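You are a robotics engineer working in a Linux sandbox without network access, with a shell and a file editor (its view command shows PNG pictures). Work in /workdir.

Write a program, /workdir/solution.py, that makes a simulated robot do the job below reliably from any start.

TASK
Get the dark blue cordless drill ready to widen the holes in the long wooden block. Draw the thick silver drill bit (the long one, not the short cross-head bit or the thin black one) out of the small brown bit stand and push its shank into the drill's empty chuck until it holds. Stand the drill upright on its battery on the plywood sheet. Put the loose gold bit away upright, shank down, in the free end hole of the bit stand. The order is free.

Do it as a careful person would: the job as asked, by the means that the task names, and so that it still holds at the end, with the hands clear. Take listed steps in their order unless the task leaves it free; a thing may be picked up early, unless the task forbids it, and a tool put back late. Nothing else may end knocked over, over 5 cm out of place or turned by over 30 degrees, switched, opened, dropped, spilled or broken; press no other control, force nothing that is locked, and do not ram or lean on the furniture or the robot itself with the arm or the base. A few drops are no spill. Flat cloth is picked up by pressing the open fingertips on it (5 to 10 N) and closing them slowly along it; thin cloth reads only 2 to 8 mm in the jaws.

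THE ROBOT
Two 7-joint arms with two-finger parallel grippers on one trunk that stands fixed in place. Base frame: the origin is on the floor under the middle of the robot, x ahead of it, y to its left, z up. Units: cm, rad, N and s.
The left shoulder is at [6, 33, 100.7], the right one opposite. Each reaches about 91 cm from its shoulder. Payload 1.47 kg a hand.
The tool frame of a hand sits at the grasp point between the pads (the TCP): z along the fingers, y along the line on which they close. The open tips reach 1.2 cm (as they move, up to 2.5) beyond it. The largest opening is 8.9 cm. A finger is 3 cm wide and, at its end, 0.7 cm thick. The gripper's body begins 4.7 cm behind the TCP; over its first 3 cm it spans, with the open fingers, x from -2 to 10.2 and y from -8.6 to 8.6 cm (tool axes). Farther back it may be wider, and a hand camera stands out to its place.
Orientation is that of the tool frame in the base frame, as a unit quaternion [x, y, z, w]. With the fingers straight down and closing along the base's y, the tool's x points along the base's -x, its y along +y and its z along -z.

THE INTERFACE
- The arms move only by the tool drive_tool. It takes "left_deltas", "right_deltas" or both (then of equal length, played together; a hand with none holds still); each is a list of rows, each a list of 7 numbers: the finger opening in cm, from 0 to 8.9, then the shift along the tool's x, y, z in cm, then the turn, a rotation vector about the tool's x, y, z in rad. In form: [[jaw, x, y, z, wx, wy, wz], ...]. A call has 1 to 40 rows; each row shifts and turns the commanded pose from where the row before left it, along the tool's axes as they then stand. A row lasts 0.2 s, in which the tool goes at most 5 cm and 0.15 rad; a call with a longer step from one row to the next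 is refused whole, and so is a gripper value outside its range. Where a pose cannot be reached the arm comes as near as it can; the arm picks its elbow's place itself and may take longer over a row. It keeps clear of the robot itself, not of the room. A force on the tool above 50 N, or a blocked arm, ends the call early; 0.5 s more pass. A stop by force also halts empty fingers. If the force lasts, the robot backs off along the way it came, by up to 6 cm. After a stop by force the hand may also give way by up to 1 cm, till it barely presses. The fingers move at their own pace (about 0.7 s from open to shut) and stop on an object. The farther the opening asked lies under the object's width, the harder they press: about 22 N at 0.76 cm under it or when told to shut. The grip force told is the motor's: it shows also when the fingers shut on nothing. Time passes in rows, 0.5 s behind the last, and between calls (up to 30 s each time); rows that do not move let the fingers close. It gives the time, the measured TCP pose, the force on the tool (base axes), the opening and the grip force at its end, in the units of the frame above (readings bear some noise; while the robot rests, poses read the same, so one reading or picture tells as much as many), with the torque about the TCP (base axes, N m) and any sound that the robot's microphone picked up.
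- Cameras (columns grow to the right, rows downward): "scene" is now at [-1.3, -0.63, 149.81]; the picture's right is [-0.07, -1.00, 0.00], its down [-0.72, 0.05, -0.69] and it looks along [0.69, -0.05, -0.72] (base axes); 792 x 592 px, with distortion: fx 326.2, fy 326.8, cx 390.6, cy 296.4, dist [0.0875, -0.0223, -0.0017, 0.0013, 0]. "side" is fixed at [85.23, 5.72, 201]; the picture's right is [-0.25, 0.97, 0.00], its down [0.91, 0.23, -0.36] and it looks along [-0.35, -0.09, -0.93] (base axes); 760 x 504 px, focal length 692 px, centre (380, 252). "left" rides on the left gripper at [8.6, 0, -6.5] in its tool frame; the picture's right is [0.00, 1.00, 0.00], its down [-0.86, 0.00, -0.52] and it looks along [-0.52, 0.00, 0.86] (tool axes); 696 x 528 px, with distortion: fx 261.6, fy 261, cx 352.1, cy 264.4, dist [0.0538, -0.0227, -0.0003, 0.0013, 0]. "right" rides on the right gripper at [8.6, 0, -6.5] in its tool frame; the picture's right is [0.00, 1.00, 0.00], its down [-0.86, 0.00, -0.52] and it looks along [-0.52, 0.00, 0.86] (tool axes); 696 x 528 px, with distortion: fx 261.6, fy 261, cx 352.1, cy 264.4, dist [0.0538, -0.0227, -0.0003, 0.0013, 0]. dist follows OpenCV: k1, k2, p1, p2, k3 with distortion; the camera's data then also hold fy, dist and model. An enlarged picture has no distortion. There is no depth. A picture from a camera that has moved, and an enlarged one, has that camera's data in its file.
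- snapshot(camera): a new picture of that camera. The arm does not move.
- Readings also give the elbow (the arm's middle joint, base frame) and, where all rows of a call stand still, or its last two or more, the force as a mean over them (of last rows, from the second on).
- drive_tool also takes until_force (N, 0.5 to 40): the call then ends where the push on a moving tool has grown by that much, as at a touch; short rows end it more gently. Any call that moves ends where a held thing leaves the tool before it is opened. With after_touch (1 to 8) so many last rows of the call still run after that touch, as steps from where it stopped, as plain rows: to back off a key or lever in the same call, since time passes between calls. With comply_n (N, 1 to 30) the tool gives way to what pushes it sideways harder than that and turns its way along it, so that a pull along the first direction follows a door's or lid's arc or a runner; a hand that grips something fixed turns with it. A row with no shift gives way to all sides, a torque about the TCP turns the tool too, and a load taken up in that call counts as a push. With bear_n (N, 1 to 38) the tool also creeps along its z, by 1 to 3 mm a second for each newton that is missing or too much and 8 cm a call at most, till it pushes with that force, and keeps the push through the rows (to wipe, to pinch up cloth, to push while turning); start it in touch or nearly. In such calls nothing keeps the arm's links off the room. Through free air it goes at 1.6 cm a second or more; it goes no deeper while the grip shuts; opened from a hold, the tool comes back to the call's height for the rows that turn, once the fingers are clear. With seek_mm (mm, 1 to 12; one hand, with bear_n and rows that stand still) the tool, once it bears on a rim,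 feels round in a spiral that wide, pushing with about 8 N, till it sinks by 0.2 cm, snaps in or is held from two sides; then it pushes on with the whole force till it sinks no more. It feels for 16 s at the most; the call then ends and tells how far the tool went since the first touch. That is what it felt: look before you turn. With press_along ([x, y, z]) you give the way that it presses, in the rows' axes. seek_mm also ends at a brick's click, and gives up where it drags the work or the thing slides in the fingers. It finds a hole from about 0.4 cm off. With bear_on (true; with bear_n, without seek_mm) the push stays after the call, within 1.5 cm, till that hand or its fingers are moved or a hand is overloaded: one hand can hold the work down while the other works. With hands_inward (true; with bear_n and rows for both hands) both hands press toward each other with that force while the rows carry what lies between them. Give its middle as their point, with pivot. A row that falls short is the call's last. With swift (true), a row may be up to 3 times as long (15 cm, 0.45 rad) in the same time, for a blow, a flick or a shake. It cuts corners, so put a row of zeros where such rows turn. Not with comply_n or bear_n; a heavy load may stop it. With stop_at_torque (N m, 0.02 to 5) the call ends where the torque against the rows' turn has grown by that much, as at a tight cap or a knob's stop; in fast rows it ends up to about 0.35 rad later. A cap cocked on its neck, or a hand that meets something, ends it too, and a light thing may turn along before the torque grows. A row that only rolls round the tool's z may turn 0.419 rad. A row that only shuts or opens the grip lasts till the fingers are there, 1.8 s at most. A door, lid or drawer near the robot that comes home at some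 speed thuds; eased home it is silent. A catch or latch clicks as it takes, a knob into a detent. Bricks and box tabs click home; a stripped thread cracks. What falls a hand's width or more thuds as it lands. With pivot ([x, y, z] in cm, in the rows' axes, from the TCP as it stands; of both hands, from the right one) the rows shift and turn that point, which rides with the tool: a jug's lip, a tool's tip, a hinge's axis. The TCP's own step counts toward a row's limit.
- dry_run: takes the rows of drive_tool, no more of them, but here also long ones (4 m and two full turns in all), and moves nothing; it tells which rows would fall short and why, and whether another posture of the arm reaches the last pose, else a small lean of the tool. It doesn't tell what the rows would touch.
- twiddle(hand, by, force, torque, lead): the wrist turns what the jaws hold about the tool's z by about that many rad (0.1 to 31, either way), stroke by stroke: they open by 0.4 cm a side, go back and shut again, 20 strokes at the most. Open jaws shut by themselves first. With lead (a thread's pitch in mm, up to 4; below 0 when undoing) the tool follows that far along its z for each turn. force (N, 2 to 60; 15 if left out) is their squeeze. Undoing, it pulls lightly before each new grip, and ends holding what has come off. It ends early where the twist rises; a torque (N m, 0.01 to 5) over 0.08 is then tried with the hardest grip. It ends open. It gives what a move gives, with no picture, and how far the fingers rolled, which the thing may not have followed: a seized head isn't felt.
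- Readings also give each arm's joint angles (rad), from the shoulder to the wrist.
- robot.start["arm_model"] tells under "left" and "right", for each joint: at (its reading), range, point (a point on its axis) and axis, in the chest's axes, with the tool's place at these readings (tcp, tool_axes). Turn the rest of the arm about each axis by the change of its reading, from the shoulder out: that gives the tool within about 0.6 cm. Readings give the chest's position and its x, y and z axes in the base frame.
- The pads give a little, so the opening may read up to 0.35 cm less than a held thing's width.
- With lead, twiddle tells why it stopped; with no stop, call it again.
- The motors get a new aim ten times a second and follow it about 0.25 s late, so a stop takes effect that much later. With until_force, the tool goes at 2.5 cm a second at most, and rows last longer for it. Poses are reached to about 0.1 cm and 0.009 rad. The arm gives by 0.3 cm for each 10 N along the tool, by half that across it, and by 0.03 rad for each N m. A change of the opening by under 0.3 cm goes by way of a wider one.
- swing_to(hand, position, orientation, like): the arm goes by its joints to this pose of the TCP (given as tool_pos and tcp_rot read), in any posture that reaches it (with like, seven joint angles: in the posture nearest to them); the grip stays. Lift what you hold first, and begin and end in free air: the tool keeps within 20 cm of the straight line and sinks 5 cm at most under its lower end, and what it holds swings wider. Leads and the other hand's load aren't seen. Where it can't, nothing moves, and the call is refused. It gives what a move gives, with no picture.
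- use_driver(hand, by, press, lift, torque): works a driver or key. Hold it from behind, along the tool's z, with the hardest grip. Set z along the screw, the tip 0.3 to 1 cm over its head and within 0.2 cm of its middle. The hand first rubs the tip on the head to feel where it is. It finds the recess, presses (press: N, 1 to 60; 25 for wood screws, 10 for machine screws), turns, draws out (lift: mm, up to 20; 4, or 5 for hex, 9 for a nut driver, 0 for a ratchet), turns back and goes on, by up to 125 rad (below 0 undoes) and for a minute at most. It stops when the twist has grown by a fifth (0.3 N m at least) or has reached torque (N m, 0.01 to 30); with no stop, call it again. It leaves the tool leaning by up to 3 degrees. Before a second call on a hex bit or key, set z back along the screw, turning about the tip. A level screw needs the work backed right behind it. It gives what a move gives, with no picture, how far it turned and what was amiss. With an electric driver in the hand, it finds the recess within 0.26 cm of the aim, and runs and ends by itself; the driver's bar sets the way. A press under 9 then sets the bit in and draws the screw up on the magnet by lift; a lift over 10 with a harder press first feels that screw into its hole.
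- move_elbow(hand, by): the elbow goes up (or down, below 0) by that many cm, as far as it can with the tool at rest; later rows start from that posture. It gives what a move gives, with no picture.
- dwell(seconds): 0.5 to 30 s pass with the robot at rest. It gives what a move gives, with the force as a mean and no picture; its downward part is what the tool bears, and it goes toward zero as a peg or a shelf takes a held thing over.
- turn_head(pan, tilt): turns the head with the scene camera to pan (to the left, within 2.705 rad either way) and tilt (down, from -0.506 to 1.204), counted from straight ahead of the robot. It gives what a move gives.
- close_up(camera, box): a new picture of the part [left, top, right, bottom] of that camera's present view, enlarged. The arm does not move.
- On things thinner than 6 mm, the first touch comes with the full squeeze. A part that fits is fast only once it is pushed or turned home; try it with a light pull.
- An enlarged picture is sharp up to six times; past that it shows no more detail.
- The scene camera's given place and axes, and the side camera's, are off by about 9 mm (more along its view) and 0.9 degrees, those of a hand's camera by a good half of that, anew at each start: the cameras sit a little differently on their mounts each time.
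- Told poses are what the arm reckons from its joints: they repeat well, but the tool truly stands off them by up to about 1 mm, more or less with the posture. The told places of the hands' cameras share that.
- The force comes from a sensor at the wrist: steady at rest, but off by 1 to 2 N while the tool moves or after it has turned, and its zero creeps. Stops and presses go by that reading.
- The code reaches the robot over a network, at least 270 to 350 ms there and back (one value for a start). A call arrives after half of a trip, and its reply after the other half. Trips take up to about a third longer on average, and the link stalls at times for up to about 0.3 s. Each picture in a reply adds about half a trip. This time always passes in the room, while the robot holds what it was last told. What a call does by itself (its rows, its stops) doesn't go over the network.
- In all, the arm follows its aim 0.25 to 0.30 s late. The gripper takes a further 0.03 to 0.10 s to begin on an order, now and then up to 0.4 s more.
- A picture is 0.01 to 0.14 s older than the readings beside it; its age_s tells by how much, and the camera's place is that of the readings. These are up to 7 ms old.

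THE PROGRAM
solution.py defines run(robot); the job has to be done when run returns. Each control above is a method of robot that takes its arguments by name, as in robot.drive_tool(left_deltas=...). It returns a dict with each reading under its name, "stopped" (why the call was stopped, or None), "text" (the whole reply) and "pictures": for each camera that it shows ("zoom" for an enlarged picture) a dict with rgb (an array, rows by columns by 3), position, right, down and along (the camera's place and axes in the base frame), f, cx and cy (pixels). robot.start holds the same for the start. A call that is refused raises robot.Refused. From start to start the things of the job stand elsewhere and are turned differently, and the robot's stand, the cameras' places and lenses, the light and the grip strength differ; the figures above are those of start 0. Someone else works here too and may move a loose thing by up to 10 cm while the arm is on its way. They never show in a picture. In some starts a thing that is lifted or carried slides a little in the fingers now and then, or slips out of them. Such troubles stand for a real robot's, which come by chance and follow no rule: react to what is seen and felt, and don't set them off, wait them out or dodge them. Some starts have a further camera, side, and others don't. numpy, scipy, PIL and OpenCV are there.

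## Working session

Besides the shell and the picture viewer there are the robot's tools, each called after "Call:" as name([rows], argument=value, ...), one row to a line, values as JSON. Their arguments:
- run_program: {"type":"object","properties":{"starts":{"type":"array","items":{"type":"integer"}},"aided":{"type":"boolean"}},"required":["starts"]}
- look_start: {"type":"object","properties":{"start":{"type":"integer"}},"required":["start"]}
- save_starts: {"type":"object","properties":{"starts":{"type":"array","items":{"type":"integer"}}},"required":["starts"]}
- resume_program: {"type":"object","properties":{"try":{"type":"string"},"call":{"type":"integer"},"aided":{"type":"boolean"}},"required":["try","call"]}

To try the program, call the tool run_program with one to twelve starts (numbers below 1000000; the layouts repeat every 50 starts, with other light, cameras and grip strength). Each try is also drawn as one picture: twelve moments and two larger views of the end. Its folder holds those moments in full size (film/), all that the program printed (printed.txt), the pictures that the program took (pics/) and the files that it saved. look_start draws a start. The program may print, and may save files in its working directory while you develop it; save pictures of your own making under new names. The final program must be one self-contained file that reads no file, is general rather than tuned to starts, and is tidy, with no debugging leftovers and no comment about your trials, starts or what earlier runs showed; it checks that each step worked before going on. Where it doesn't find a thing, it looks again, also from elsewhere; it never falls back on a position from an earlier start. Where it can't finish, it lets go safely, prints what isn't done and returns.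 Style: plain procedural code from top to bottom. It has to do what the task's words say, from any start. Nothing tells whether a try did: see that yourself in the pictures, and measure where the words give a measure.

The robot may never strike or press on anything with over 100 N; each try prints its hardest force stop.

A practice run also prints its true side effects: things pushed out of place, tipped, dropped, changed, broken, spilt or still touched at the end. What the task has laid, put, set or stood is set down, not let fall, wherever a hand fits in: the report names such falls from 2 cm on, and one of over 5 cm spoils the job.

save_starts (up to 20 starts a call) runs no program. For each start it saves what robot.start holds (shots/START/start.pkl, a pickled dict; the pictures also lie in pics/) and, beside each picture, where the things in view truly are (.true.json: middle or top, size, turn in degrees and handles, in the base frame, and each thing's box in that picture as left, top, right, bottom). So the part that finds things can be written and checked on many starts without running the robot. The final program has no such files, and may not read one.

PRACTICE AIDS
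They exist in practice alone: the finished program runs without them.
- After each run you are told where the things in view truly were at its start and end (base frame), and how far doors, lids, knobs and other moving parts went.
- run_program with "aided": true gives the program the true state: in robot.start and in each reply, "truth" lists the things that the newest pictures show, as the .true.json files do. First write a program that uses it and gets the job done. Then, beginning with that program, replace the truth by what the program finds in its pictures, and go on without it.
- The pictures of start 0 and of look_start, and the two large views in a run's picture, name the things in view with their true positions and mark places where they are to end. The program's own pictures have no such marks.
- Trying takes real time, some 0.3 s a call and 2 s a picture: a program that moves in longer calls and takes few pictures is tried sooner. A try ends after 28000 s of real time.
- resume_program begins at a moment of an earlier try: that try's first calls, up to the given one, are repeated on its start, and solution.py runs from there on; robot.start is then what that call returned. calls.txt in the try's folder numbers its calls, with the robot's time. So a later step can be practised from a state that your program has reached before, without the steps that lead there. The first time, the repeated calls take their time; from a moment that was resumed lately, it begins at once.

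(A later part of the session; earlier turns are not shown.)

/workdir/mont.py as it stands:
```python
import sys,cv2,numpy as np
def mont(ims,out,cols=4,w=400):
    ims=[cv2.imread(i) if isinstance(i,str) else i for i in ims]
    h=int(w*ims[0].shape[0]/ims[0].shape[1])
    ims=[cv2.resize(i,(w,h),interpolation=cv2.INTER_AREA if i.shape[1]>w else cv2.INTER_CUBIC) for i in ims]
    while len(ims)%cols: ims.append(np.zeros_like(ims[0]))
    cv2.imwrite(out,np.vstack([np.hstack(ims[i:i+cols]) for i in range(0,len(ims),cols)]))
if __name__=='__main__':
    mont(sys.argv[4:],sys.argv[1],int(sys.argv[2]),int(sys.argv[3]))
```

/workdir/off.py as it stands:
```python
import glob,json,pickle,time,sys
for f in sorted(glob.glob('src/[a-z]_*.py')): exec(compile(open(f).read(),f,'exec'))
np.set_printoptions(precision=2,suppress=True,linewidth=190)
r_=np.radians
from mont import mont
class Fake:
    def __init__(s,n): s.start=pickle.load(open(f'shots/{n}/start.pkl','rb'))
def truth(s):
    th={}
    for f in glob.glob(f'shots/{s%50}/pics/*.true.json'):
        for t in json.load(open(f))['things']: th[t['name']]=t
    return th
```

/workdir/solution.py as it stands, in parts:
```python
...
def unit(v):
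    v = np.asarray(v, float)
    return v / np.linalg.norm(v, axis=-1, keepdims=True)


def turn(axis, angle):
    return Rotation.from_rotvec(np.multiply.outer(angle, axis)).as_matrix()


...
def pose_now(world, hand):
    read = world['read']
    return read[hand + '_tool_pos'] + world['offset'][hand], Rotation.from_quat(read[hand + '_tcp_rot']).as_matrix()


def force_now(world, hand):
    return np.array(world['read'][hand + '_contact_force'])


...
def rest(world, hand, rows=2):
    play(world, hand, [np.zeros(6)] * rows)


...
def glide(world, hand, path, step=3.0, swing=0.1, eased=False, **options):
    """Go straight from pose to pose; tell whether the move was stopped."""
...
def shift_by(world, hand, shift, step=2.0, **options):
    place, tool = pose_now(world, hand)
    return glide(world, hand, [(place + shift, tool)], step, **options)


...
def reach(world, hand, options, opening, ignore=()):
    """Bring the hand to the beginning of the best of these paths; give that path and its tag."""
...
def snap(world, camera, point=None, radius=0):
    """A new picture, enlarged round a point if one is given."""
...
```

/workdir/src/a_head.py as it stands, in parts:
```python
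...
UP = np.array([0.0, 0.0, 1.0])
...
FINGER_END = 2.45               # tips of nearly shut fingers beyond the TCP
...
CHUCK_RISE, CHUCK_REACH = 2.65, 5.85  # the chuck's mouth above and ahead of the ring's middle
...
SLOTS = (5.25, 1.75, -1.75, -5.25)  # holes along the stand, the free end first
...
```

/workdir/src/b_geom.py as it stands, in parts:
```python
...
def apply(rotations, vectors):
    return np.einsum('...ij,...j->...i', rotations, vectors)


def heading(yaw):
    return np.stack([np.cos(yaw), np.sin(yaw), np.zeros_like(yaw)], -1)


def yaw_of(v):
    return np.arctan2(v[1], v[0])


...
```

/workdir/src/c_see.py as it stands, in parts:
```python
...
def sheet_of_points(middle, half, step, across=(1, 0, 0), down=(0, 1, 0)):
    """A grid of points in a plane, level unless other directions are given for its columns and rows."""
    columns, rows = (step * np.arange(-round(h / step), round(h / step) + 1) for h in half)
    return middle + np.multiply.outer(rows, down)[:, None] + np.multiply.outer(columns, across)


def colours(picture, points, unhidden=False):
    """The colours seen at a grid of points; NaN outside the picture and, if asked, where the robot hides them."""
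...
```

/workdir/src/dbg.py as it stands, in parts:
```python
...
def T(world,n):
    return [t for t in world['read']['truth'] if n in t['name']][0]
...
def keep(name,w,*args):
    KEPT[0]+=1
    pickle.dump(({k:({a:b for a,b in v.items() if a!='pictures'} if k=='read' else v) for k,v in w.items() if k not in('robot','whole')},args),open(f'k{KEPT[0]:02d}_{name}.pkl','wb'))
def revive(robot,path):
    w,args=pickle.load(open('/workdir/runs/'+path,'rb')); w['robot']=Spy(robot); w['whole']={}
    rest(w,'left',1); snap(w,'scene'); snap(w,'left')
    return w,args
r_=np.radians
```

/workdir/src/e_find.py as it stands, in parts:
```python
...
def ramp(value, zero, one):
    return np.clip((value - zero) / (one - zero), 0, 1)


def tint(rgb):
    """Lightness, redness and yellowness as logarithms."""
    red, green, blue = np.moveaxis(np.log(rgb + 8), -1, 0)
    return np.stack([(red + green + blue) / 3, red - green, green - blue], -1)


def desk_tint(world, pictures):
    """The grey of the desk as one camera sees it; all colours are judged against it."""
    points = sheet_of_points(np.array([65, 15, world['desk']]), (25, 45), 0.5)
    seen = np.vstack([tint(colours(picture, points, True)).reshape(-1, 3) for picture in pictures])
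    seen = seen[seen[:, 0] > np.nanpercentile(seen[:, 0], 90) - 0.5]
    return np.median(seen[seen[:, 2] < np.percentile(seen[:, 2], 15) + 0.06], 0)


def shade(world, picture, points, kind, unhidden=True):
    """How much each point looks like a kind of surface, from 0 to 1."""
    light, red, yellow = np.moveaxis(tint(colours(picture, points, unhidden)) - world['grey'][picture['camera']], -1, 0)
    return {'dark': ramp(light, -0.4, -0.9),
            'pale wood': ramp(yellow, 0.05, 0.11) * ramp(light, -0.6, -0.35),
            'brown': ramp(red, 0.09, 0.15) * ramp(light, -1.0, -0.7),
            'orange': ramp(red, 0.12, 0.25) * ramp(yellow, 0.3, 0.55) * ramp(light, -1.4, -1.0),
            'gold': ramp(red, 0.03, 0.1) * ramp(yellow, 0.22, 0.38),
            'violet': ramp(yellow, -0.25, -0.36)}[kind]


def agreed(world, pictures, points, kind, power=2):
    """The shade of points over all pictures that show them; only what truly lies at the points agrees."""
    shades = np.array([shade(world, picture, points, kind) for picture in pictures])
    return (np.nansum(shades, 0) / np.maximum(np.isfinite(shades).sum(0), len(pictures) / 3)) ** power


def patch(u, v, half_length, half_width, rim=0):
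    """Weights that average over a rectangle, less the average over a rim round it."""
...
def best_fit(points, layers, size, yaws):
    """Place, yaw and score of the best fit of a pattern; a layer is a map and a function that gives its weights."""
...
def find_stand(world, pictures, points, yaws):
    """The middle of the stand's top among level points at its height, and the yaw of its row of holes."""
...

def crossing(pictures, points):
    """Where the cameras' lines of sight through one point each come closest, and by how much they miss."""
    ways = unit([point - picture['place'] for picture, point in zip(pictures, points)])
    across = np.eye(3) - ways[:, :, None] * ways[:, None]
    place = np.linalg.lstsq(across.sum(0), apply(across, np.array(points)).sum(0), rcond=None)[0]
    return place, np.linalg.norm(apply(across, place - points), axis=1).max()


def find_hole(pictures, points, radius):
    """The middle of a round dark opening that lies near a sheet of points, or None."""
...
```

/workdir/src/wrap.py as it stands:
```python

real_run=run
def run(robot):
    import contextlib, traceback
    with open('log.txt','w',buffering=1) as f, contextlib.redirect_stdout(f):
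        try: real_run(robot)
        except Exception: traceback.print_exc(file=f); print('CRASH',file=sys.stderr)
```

View /workdir/v/m.png

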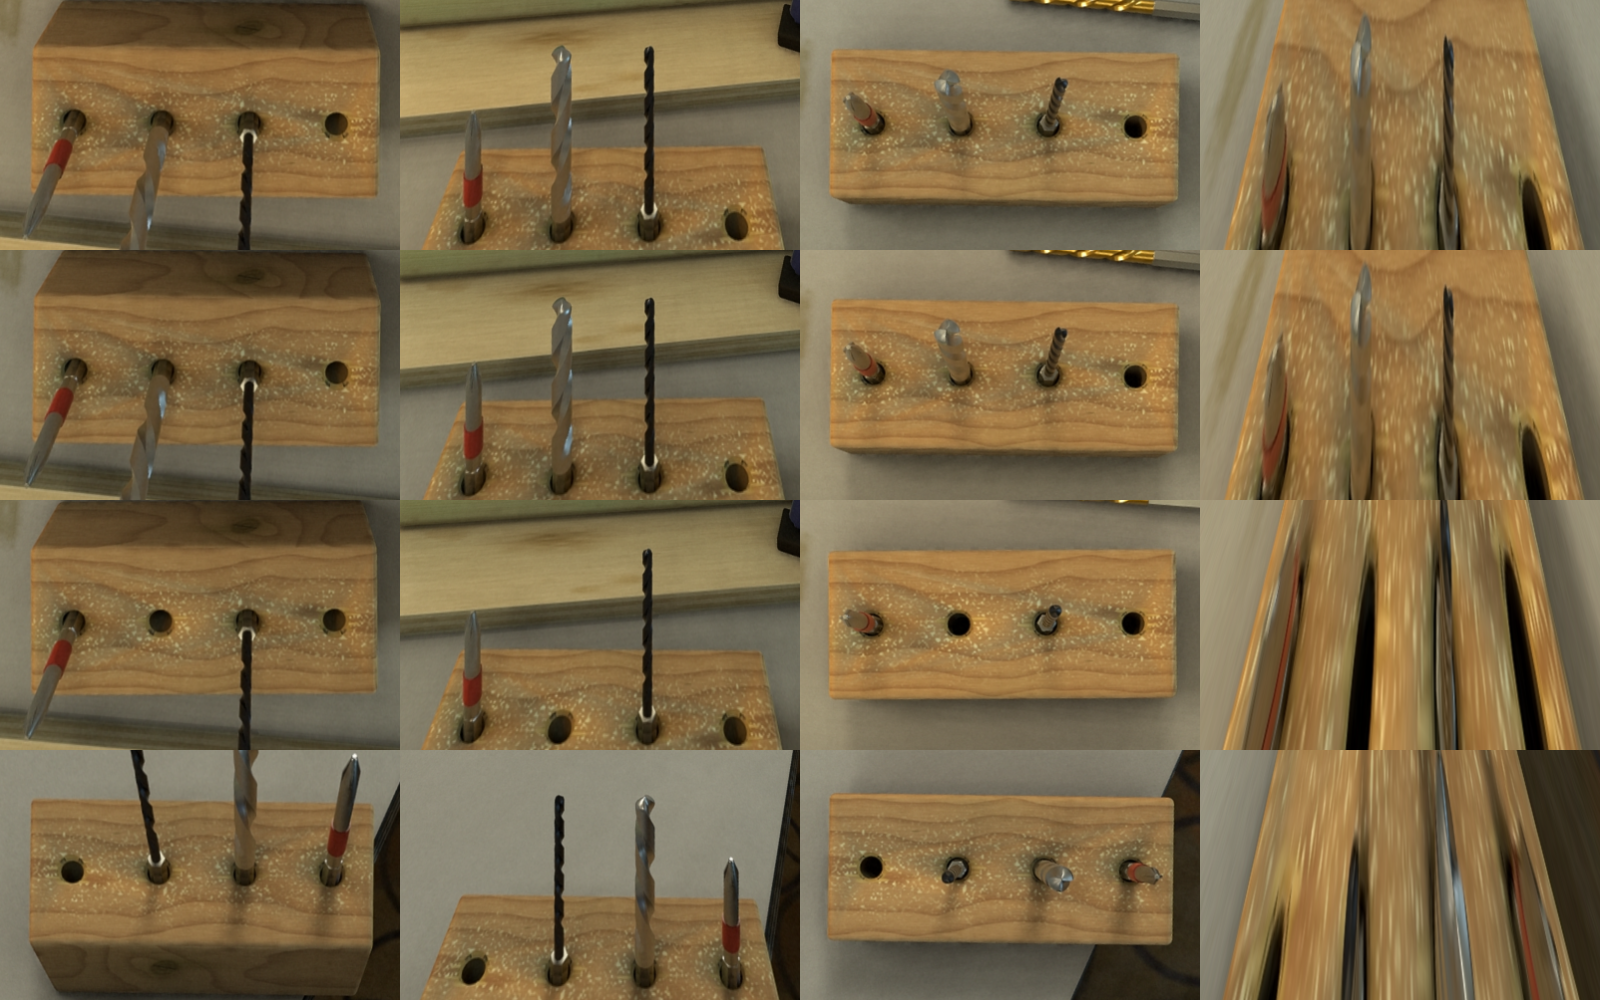

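```bash
cd /workdir && cat > x9.py <<'E'
def run(robot):
    w,_=revive(robot,'018_start7/k07_before.pkl')
    m=np.array([43.58,-17.48,107.48]); ax=unit(np.r_[m[:2]-[48.39,-20.7],0]); e_=np.array([0,0,7.7]); d_=np.array([0,0,1.])
    shift_by(w,'left',ax*5)
    R0=Rotation.align_vectors([-ax],[d_])[0].as_matrix(); op=[]; sight=unit(m-w['whole']['scene']['place'])
    for k in range(0,360,10):
        R=turn(ax,r_(k))@R0; op.append((8*(1-abs(R[:,1]@sight)),[(m+7*ax-R@e_,R),(m-2.5*ax-R@e_,R)],None))
    p,_=reach(w,'left',op,0.8,['drill']); R=p[0][1]; print('ST',R)
    ps=[]
    for s in (1.5,0):
        glide(w,'left',[(p[0][0]+s*R[:,0],R)],1); snap(w,'left'); ps.append((snap(w,'scene',m+9*ax,7),pose_now(w,'left')))
    rest(w,'left',1); keep('inhand',w,ps)
    def st(tag):
        P,Q=pose_now(w,'left'); print('ST',tag,'end',R.T@(P+Q@e_-m),'F',R.T@force_now(w,'left'),'op',w['read']['left_opening'],bool(w['read']['stopped']),w['read'].get('heard',''),T(w,'chuck')['centre'],T(w,'silver')['tilt'])
    for dx,dy in ((0,0),(.12,0),(-.12,0),(0,.12),(0,-.12),(.24,0),(-.24,0),(0,.24),(0,-.24),(.4,0),(-.4,0)):
        t=m+.5*ax+R@[dx,dy,0]-R@e_
        glide(w,'left',[(t+.5*ax,R)],1); glide(w,'left',[(t,R)],.1); st(f'at {dx} {dy}')
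        glide(w,'left',[(t-1.4*ax,R)],0.07,until_force=3.5); st('     in')
    print(w['read']['text'])
E
cat src/[a-z]_*.py src/dbg.py x9.py src/wrap.py > solution.py; sed -n 126,129p runs/018_start7/calls.txt
```

```text
126 239.1 s drive_tool
127 239.5 s close_up
128 240.7 s drive_tool
129 244.7 s drive_tool
```

Call:
resume_program(try="018_start7", call=128, aided=true)

```text
start 7: the program ran to its end; ended at 325 s after 46 calls; force stops 0; side effects: bit tipped; drill is still touched; bit is still touched; picture: runs/020_start7/film.png
truly, at the start (base frame, cm): drill chuck middle [65.0, 31.0, 106.2], turned to -0.0 degrees (shut 0.0, open 360.0); cordless angle drill middle [65.0, 33.1, 94.4], turned -90.0 degrees; plywood sheet top [62.0, -22.0, 76.2], turned 90.0 degrees; gold drill bit middle [54.8, 20.0, 75.3], turned 90.0 degrees; first bit stand hole top [51.2, 28.6, 76.0], turned -23.0 degrees; thick silver drill bit middle [44.8, 31.4, 80.7], turned -23.0 degrees; cross-head driver bit middle [41.6, 32.8, 79.5], turned -23.0 degrees
truly, at the end (base frame, cm): drill chuck middle [45.0, -18.3, 107.4], turned to -8.3 degrees (shut 0.0, open 360.0); cordless angle drill middle [46.7, -19.5, 95.6], turned 146.0 degrees; plywood sheet top [62.0, -22.0, 76.2], turned 90.0 degrees; gold drill bit middle [54.8, 20.0, 75.3], turned 90.0 degrees; first bit stand hole top [51.2, 28.6, 76.0], turned -23.0 degrees; thick silver drill bit middle [39.3, -15.3, 107.4], turned 56.0 degrees; drill direction switch middle [47.1, -20.4, 97.4], slid to 0.5 (shut -0.5, open 0.5); drill trigger middle [46.4, -19.2, 94.1], slid to -0.0 (shut 0.0, open 0.7); two amp-hour battery pack middle [46.5, -19.3, 79.8], turned 146.0 degrees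; wooden block middle [55.7, -4.2, 80.6], turned 90.0 degrees; plywood sheet middle [58.2, -25.8, 75.6], turned 90.0 degrees; bar clamp middle [42.4, 5.5, 68.1], turned 152.0 degrees; sliding clamp jaw middle [39.7, 6.9, 67.6], slid to 4.17 (shut 0.0, open 13.5)
truly, parts that move: drill chuck turns from 0 (shut) to 360 (open) degrees: -0 at the start, -8.4 to -0 on the way, -8.3 at the end; drill direction switch slides from -5 (shut) to 5 (open) mm: 5 at the start, 5 to 5 on the way, 5 at the end; drill trigger slides from 0 (shut) to 7 (open) mm: -0 at the start, -0 to -0 on the way, -0 at the end; zoom key slides from 0 (shut) to 2 (open) mm: -0 at the start, -0 to -0 on the way, -0 at the end; escape key slides from 0 (shut) to 4 (open) mm: -0 at the start, -0 to -0 on the way, -0 at the end; accent key slides from 0 (shut) to 4 (open) mm: -0 at the start, -0 to -0 on the way, -0 at the end; sliding clamp jaw slides from 0 (shut) to 135 (open) mm: 41.7 at the start, 41.7 to 41.7 on the way, 41.7 at the end; clamp release button slides from 0 (shut) to 5 (open) mm: -0 at the start, -0 to -0 on the way, -0 at the end
```

```bash
cd /workdir && D=$(ls -d runs/*| tail -1); grep -h -A0 "^ST\|^ \[\|Error\|Trouble\|REFUSED" $D/log.txt; python mont.py v/m.png 2 600 $(ls $D/pics/*zoom.png)
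```

```text
ST [[ 0.54 -0.13  0.83]
 [ 0.81 -0.2  -0.56]
 [ 0.24  0.97 -0.  ]]
--
ST at 0 0 end [-0.06  0.03 -0.54] F [-5.61  1.89  2.87] op 0.77 False  [45.0, -18.3, 107.4] 90
--
ST      in end [-0.07  0.04 -0.03] F [-0.26 -0.14  0.39] op 0.77 True  [45.0, -18.3, 107.4] 90
--
ST at 0.12 0 end [ 0.14 -0.01 -0.51] F [-0.15 -0.38  0.28] op 0.77 False  [45.0, -18.3, 107.4] 90
--
ST      in end [ 0.11 -0.02  0.97] F [-0.15 -0.27 -0.3 ] op 0.77 False  [45.0, -18.3, 107.4] 90
--
ST at -0.12 0 end [-0.14  0.04 -0.56] F [ 0.19 -0.05 -0.25] op 0.77 False  [45.0, -18.3, 107.4] 90
--
ST      in end [-0.16  0.03 -0.04] F [-0.4  -0.21 -0.14] op 0.77 True  [45.0, -18.3, 107.4] 90
--
ST at 0 0.12 end [ 0.01  0.19 -0.48] F [-0.42 -0.21  0.  ] op 0.7 False  [45.0, -18.3, 107.4] 90
--
ST      in end [-0.    0.16 -0.01] F [ 0.52 -0.44 -0.89] op 0.7 True  [45.0, -18.3, 107.4] 90
--
ST at 0 -0.12 end [ 0.03 -0.11 -0.55] F [ 0.2  -0.36  0.05] op 0.7 False  [45.0, -18.3, 107.4] 90
--
ST      in end [ 0.03 -0.09 -0.02] F [-0.05  0.01 -0.44] op 0.7 True  [45.0, -18.3, 107.4] 90
--
ST at 0.24 0 end [ 0.27  0.01 -0.5 ] F [ 0.07  0.19 -0.5 ] op 0.7 False  [45.0, -18.3, 107.4] 90
--
ST      in end [ 0.21  0.05 -0.01] F [ 0.12 -0.34 -0.25] op 0.7 True  [45.0, -18.3, 107.4] 90
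--
ST at -0.24 0 end [-0.36 -0.03 -0.55] F [-0.12 -0.38  0.14] op 0.7 False  [45.0, -18.3, 107.4] 90
--
ST      in end [-0.27 -0.13 -0.02] F [ 0.29  0.13 -0.53] op 0.7 True  [45.0, -18.3, 107.4] 90
--
ST at 0 0.24 end [-0.08  0.35 -0.51] F [-0.16 -0.17  0.19] op 0.7 False  [45.0, -18.3, 107.4] 90
--
ST      in end [-0.    0.29 -0.02] F [-0.16 -0.06 -0.39] op 0.7 True  [45.0, -18.3, 107.4] 90
--
ST at 0 -0.24 end [-0.08 -0.19 -0.55] F [ 0.17 -0.35  0.19] op 0.7 False  [45.0, -18.3, 107.4] 90
--
ST      in end [-0.09 -0.21 -0.01] F [-0.48 -0.19 -0.44] op 0.7 True  [45.0, -18.3, 107.4] 90
--
ST at 0.4 0 end [ 0.48 -0.02 -0.46] F [-0.21 -0.15  0.11] op 0.7 False  [45.0, -18.3, 107.4] 90
--
ST      in end [ 0.51 -0.07  0.01] F [-0.26 -0.24 -0.47] op 0.7 True  [45.0, -18.3, 107.4] 90
--
ST at -0.4 0 end [-0.42  0.04 -0.49] F [-0.45 -0.2  -0.22] op 0.7 False  [45.0, -18.3, 107.4] 90
--
ST      in end [-0.4  -0.01 -0.01] F [ 0.31 -0.59 -0.78] op 0.7 True  [45.0, -18.3, 107.4] 90
```

View /workdir/v/m.png

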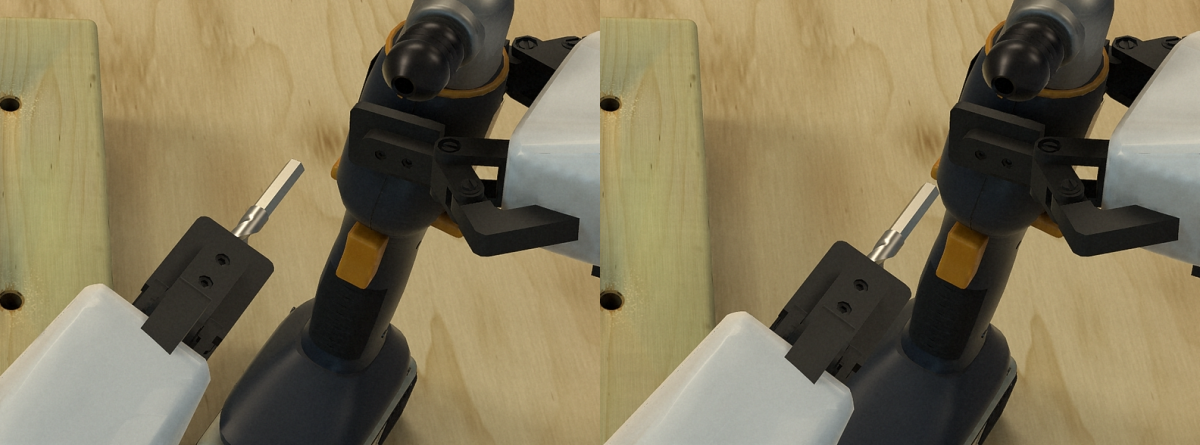

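```bash
cd /workdir && cat >> src/e_find.py <<'E'


def find_held_bit(pictures, poses, end, way):
    """The free end and direction (tool axes) of the bit in the fingers, from what differs between two pictures."""
    flat = sheet_of_points(np.array([end[0], end[2], 0]), (7, 7), 0.04)
    in_tool = flat[..., [0, 2, 1]]
    changes = []
    for place, tool in poses:
        first, second = (tint(cv2.blur(colours(picture, place + in_tool @ tool.T), (3, 3))) for picture in pictures)
        changes.append(ramp(np.linalg.norm((first - second) * [1, 2, 2], axis=-1), 0.06, 0.16))
    moving = np.nan_to_num(np.min(changes, 0)) * ((abs(flat[..., 0]) > 1.6) | (flat[..., 1] > FINGER_END))
    shank = (moving, lambda u, v: patch(u + 2, v, 2, 0.33) - patch(u + 1.5, abs(v) - 0.75, 1.5, 0.3) - patch(u - 0.6, v, 0.55, 0.33) / 3)
    place, yaw, score = best_fit(flat, [shank], 4.2, yaw_of(way[[0, 2]]) + np.radians(np.arange(-45, 46)))
    print('held', place, np.degrees(yaw), score)
    cv2.imwrite('held.png', moving * 255)
    return (place[[0, 2, 1]], heading(yaw)[[0, 2, 1]]) if score > 0.5 else None
E
cat > t8.py <<'E'
exec(open('off.py').read())
w,(ps,)=pickle.load(open('runs/020_start7/k01_inhand.pkl','rb'))
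t0=time.time(); print(find_held_bit(*zip(*ps),np.array([0,0,7.7]),UP),time.time()-t0)
m=np.array([43.58,-17.48,107.48]); print(find_hole([p for p,_ in ps],sheet_of_points(m,(1,1),0.015,heading(r_(146+90)),-UP),0.4))
E
python t8.py
```

```text
held [0.   8.14 0.  ] 90.0 0.9897594
(array([0.  , 0.  , 8.14]), array([0., 0., 1.])) 1.3737337589263916
hole 1.312682 [ 43.67 -17.34 107.51]
hole 1.3089534 [ 43.66 -17.36 107.51]
hole [ -1.43   0.9  149.15] 2.338507792204766e-10
[ -1.43   0.9  149.15][ WARN:0@2.182] global loadsave.cpp:1063 imwrite_ Unsupported depth image for selected encoder is fallbacked to CV_8U.
```

View /workdir/held.png

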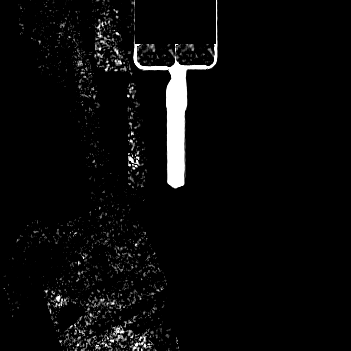

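```bash
cd /workdir && rm held.png && python - <<'E'
s=open('src/e_find.py').read()
s=s[:s.index("def crossing(")]+'''def read_stand(world, pictures, middle, yaw):
    """For each slot, how much it looks empty, like the thin black bit and like the red-banded cross-head bit."""
    side, above = pictures[0], pictures[-1]
    looks = []
    for along in SLOTS:
        hole = middle + along * heading(yaw)
        column = sheet_of_points(hole + 3.5 * UP, (0.6, 3), 0.05, heading(yaw), UP)
        empty = shade(world, above, sheet_of_points(hole, (0.25, 0.25), 0.05), 'black', False)
        black, red = (np.nan_to_num(shade(world, side, column, kind, False)) for kind in ('black', 'red'))
        looks.append([np.nan_to_num(empty).mean(), black.max(1).mean(), 8 * red.mean()])
    print('slots', np.array(looks).T)
    return np.array(looks)


def find_hole(picture, points, radius):
    """The middle of a round dark opening in a sheet of points, or None."""
    step = np.linalg.norm(points[0, 1] - points[0, 0])
    light = cv2.GaussianBlur(np.log(np.nan_to_num(colours(picture, points).mean(2)) + 2), None, 0.025 / step)
    ways = heading(np.radians(np.arange(0, 360, 15)))[:, :2] / step
    outside, inside = (np.array([ndimage.shift(light, (radius + side) * way, order=1, mode='nearest') for way in ways])
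                       for side in (0.05, -0.05))
    score = np.sqrt(np.maximum(outside - inside, 0)).mean(0)
    print('hole', score.max(), points.reshape(-1, 3)[score.argmax()])
    return points.reshape(-1, 3)[score.argmax()] if score.max() > 0.7 else None


def locate_hole(pictures, points, radius):
    """Where the lines of sight to an opening cross, or None if they do not."""
    seen = [(find_hole(picture, points, radius), picture['place']) for picture in pictures]
    seen = np.array([(point, unit(point - eye)) for point, eye in seen if point is not None])
    if len(seen) < 2:
        return None
    across = np.eye(3) - seen[:, 1, :, None] * seen[:, 1, None]
    place = np.linalg.lstsq(across.sum(0), apply(across, seen[:, 0]).sum(0), rcond=None)[0]
    print('hole', place, np.linalg.norm(apply(across, place - seen[:, 0]), axis=1))
    return place if np.linalg.norm(apply(across, place - seen[:, 0]), axis=1).max() < 0.15 else None


def metal_maps(world, pictures, points):
    """Where narrow things stand out from the surface round them, and where these are grey; over all pictures."""
    size = 2 * int(1.5 / np.linalg.norm(points[0, 1] - points[0, 0])) + 1
    maps = []
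    for picture in pictures:
        rgb = colours(picture, points, True)
        odd = tint(rgb) - tint(np.float32(cv2.medianBlur(np.uint8(np.nan_to_num(colours(picture, points))), size)))
        odd = ramp(np.linalg.norm(odd * [1, 2, 2], axis=-1), 0.05, 0.25)
        light, _, yellow = np.moveaxis(tint(rgb) - world['grey'][picture['camera']], -1, 0)
        maps.append([odd, odd * ramp(abs(yellow), 0.25, 0.15) * ramp(light, -1.3, -0.9)])
    return np.nansum(maps, 0) / np.maximum(np.isfinite(maps).sum(0), len(pictures) / 2)


def find_lying_bit(world, pictures, points, gold, yaws):
    """The middle of a level gold or silver bit among points at its height, the yaw of its shank, and a score."""
    odd, grey = metal_maps(world, pictures, points)
    whole = lambda u, v: patch(u, v, 4.7, 0.3) - patch(u, abs(v) - 1, 4.7, 0.25) / 2 - patch(abs(u) - 5.6, v, 0.5, 0.3) / 2
    layers = [(grey, whole)]
    if gold:
        layers = [(odd / 2, whole), (agreed(world, pictures, points, 'gold', 1) / 2, lambda u, v: patch(u + 1.5, v, 3.2, 0.3, 0.6))]
    found = best_fit(points, layers, 6.5, yaws)
    print('bit', found[0], np.degrees(found[1]), found[2])
    return found


def find_held_bit(pictures, poses, end, way):
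    """The shank's end and direction (tool axes) of the bit in the fingers, from what differs between two pictures."""
    flat = sheet_of_points(np.array([end[0], end[2], 0]), (7, 7), 0.04)
    changes = []
    for place, tool in poses:
        first, second = (tint(cv2.blur(colours(picture, place + flat[..., [0, 2, 1]] @ tool.T), (3, 3))) for picture in pictures)
        changes.append(ramp(np.linalg.norm((first - second) * [1, 2, 2], axis=-1), 0.06, 0.16))
    moving = np.nan_to_num(np.min(changes, 0)) * ((abs(flat[..., 0]) > 1.6) | (flat[..., 1] > FINGER_END))
    shank = lambda u, v: patch(u + 2, v, 2, 0.33) - patch(u + 1.5, abs(v) - 0.7, 1.5, 0.33) - patch(u - 0.6, v, 0.6, 0.33) / 3
    place, yaw, score = best_fit(flat, [(moving, shank)], 4.2, yaw_of(way[[0, 2]]) + np.radians(np.arange(-45, 46)))
    way, sight = heading(yaw)[[0, 2, 1]], unit(poses[0][0] - pictures[0]['place']) @ poses[0][1]
    rim = 0.33 * abs(sight @ way) / max(abs(sight[1]), 0.2)
    print('held', place[[0, 2, 1]] - rim * way, np.degrees(yaw), score, sight)
    return (place[[0, 2, 1]] - rim * way, way) if score > 0.6 and abs(sight[1]) > 0.3 else None
'''
s=s.replace("""    return {'dark': ramp(light, -0.4, -0.9),
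""","""    return {'dark': ramp(light, -0.4, -0.9),
            'black': ramp(light, -0.9, -1.4),
            'red': ramp(red, 0.5, 0.8),
""")
open('src/e_find.py','w').write(s)
E
cat > t8.py <<'E'
exec(open('off.py').read())
ims=[]
def im(*ms): ims.append((np.dstack(ms)*255).astype(np.uint8))
for f in sorted(glob.glob('runs/*/k*_stand*.pkl')):
    w,(pics,mid,sy)=pickle.load(open(f,'rb'))
    mid,sy=find_stand(w,pics,sheet_of_points(mid,(11,11),0.1),sy+r_(np.arange(-6,7)))
    read_stand(w,pics,mid,sy)
for f in sorted(glob.glob('runs/*/k*_goldfar.pkl')):
    w,(pics,)=pickle.load(open(f,'rb')); t0=time.time()
    pts=sheet_of_points(np.array([58,10,w['desk']+.33]),(30,40),0.15)
    find_lying_bit(w,pics,pts,True,r_(np.arange(0,360,5))); print(time.time()-t0); im(*metal_maps(w,pics,pts),agreed(w,pics,pts,'gold',1))
    find_lying_bit(w,pics,pts,False,r_(np.arange(0,180,5)))
for f in sorted(glob.glob('runs/*/k*_goldnear.pkl')):
    w,(pic,c)=pickle.load(open(f,'rb')); pts=sheet_of_points(c,(9,12),0.06); pics=[pic]
    find_lying_bit(w,pics,pts,True,r_(np.arange(0,360,5)));find_lying_bit(w,pics,pts,True,r_(np.arange(-10,10,5))); im(*metal_maps(w,pics,pts),agreed(w,pics,pts,'gold',1))
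for f in sorted(glob.glob('runs/*/k*_fitted.pkl')):
    w,(pics,)=pickle.load(open(f,'rb')); ring,yaw=w['drill']
    for z in (ring[2]+CHUCK_RISE,76.6):
        pts=sheet_of_points(np.r_[(ring+9*heading(yaw))[:2],z],(15,20),0.1)
        find_lying_bit(w,pics,pts,False,r_(np.arange(0,180,3))); im(*metal_maps(w,pics,pts),agreed(w,pics,pts,'gold',1))
for s in (0,3,27,36):
    w,pics,poses,t0,t1=pickle.load(open(f'v/sv{s}.pkl','rb'))
    w['grey'] = {'left': desk_tint(w, pics[:-1]), 'scene': desk_tint(w, pics[-1:])}
    pts=sheet_of_points(np.array([58,10,w['desk']+.33]),(30,40),0.15)
    print(truth(s)['gold drill bit']['centre']); find_lying_bit(w,pics,pts,True,r_(np.arange(0,360,5))); im(*metal_maps(w,pics,pts),agreed(w,pics,pts,'gold',1))
mont(ims,'v/m.png',6,300)
E
python t8.py
```

```text
stand [53.9   3.6  78.33] 174.99999999999997 0.7642906
slots [[1.   0.33 0.03 0.16]
 [0.   1.   0.01 0.18]
 [0.   0.   0.   0.75]]
stand [53.8   3.7  78.39] 174.0 0.76888025
slots [[0.9  0.23 0.02 0.31]
 [0.02 1.   0.03 0.18]
 [0.   0.   0.   0.74]]
stand [53.83  3.74 78.4 ] 175.0 0.7909566
slots [[1.   0.04 1.   0.14]
 [0.01 1.   0.02 0.17]
 [0.   0.   0.   0.73]]
stand [46.4  30.6  78.52] 156.99999999999997 0.78199196
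slots [[0.02 0.   0.05 1.  ]
 [0.5  0.21 1.   0.  ]
 [0.67 0.   0.   0.  ]]
bit [49.6  10.   75.32] 180.0 0.8102151
3.9108200073242188
bit [45.7   5.5  75.32] 85.0 0.4822592
bit [54.85 19.75 75.45] 180.0 0.7614469
3.7534568309783936
bit [83.35  5.95 75.45] 0.0 0.5610835
bit [49.62 10.06 75.3 ] 180.0 0.798313
bit [51.72 10.06 75.3 ] 0.0 0.73156583
bit [54.74 19.88 75.3 ] 180.0 0.90294707
bit [54.92 19.88 75.3 ] 0.0 0.7161145
bit [ 42.74 -25.7  107.39] 144.0 0.63213795
bit [ 44.54 -27.4   76.6 ] 45.0 0.62695813
bit [ 51.78 -15.24 107.52] 81.0 0.45109808
bit [ 35.98 -17.74  76.6 ] 72.0 0.8821119
[54.8, 20.0, 75.3]
bit [54.7  19.9  75.28] 180.0 0.71687925
[54.8, 10.0, 75.3]
bit [54.55  9.85 75.19] 180.0 0.6296926
[54.8, 15.0, 75.3]
bit [54.7  15.1  75.25] 180.0 0.6563026
[59.7, 10.0, 75.3]
bit [59.8   9.85 75.32] 180.0 0.70996267
```

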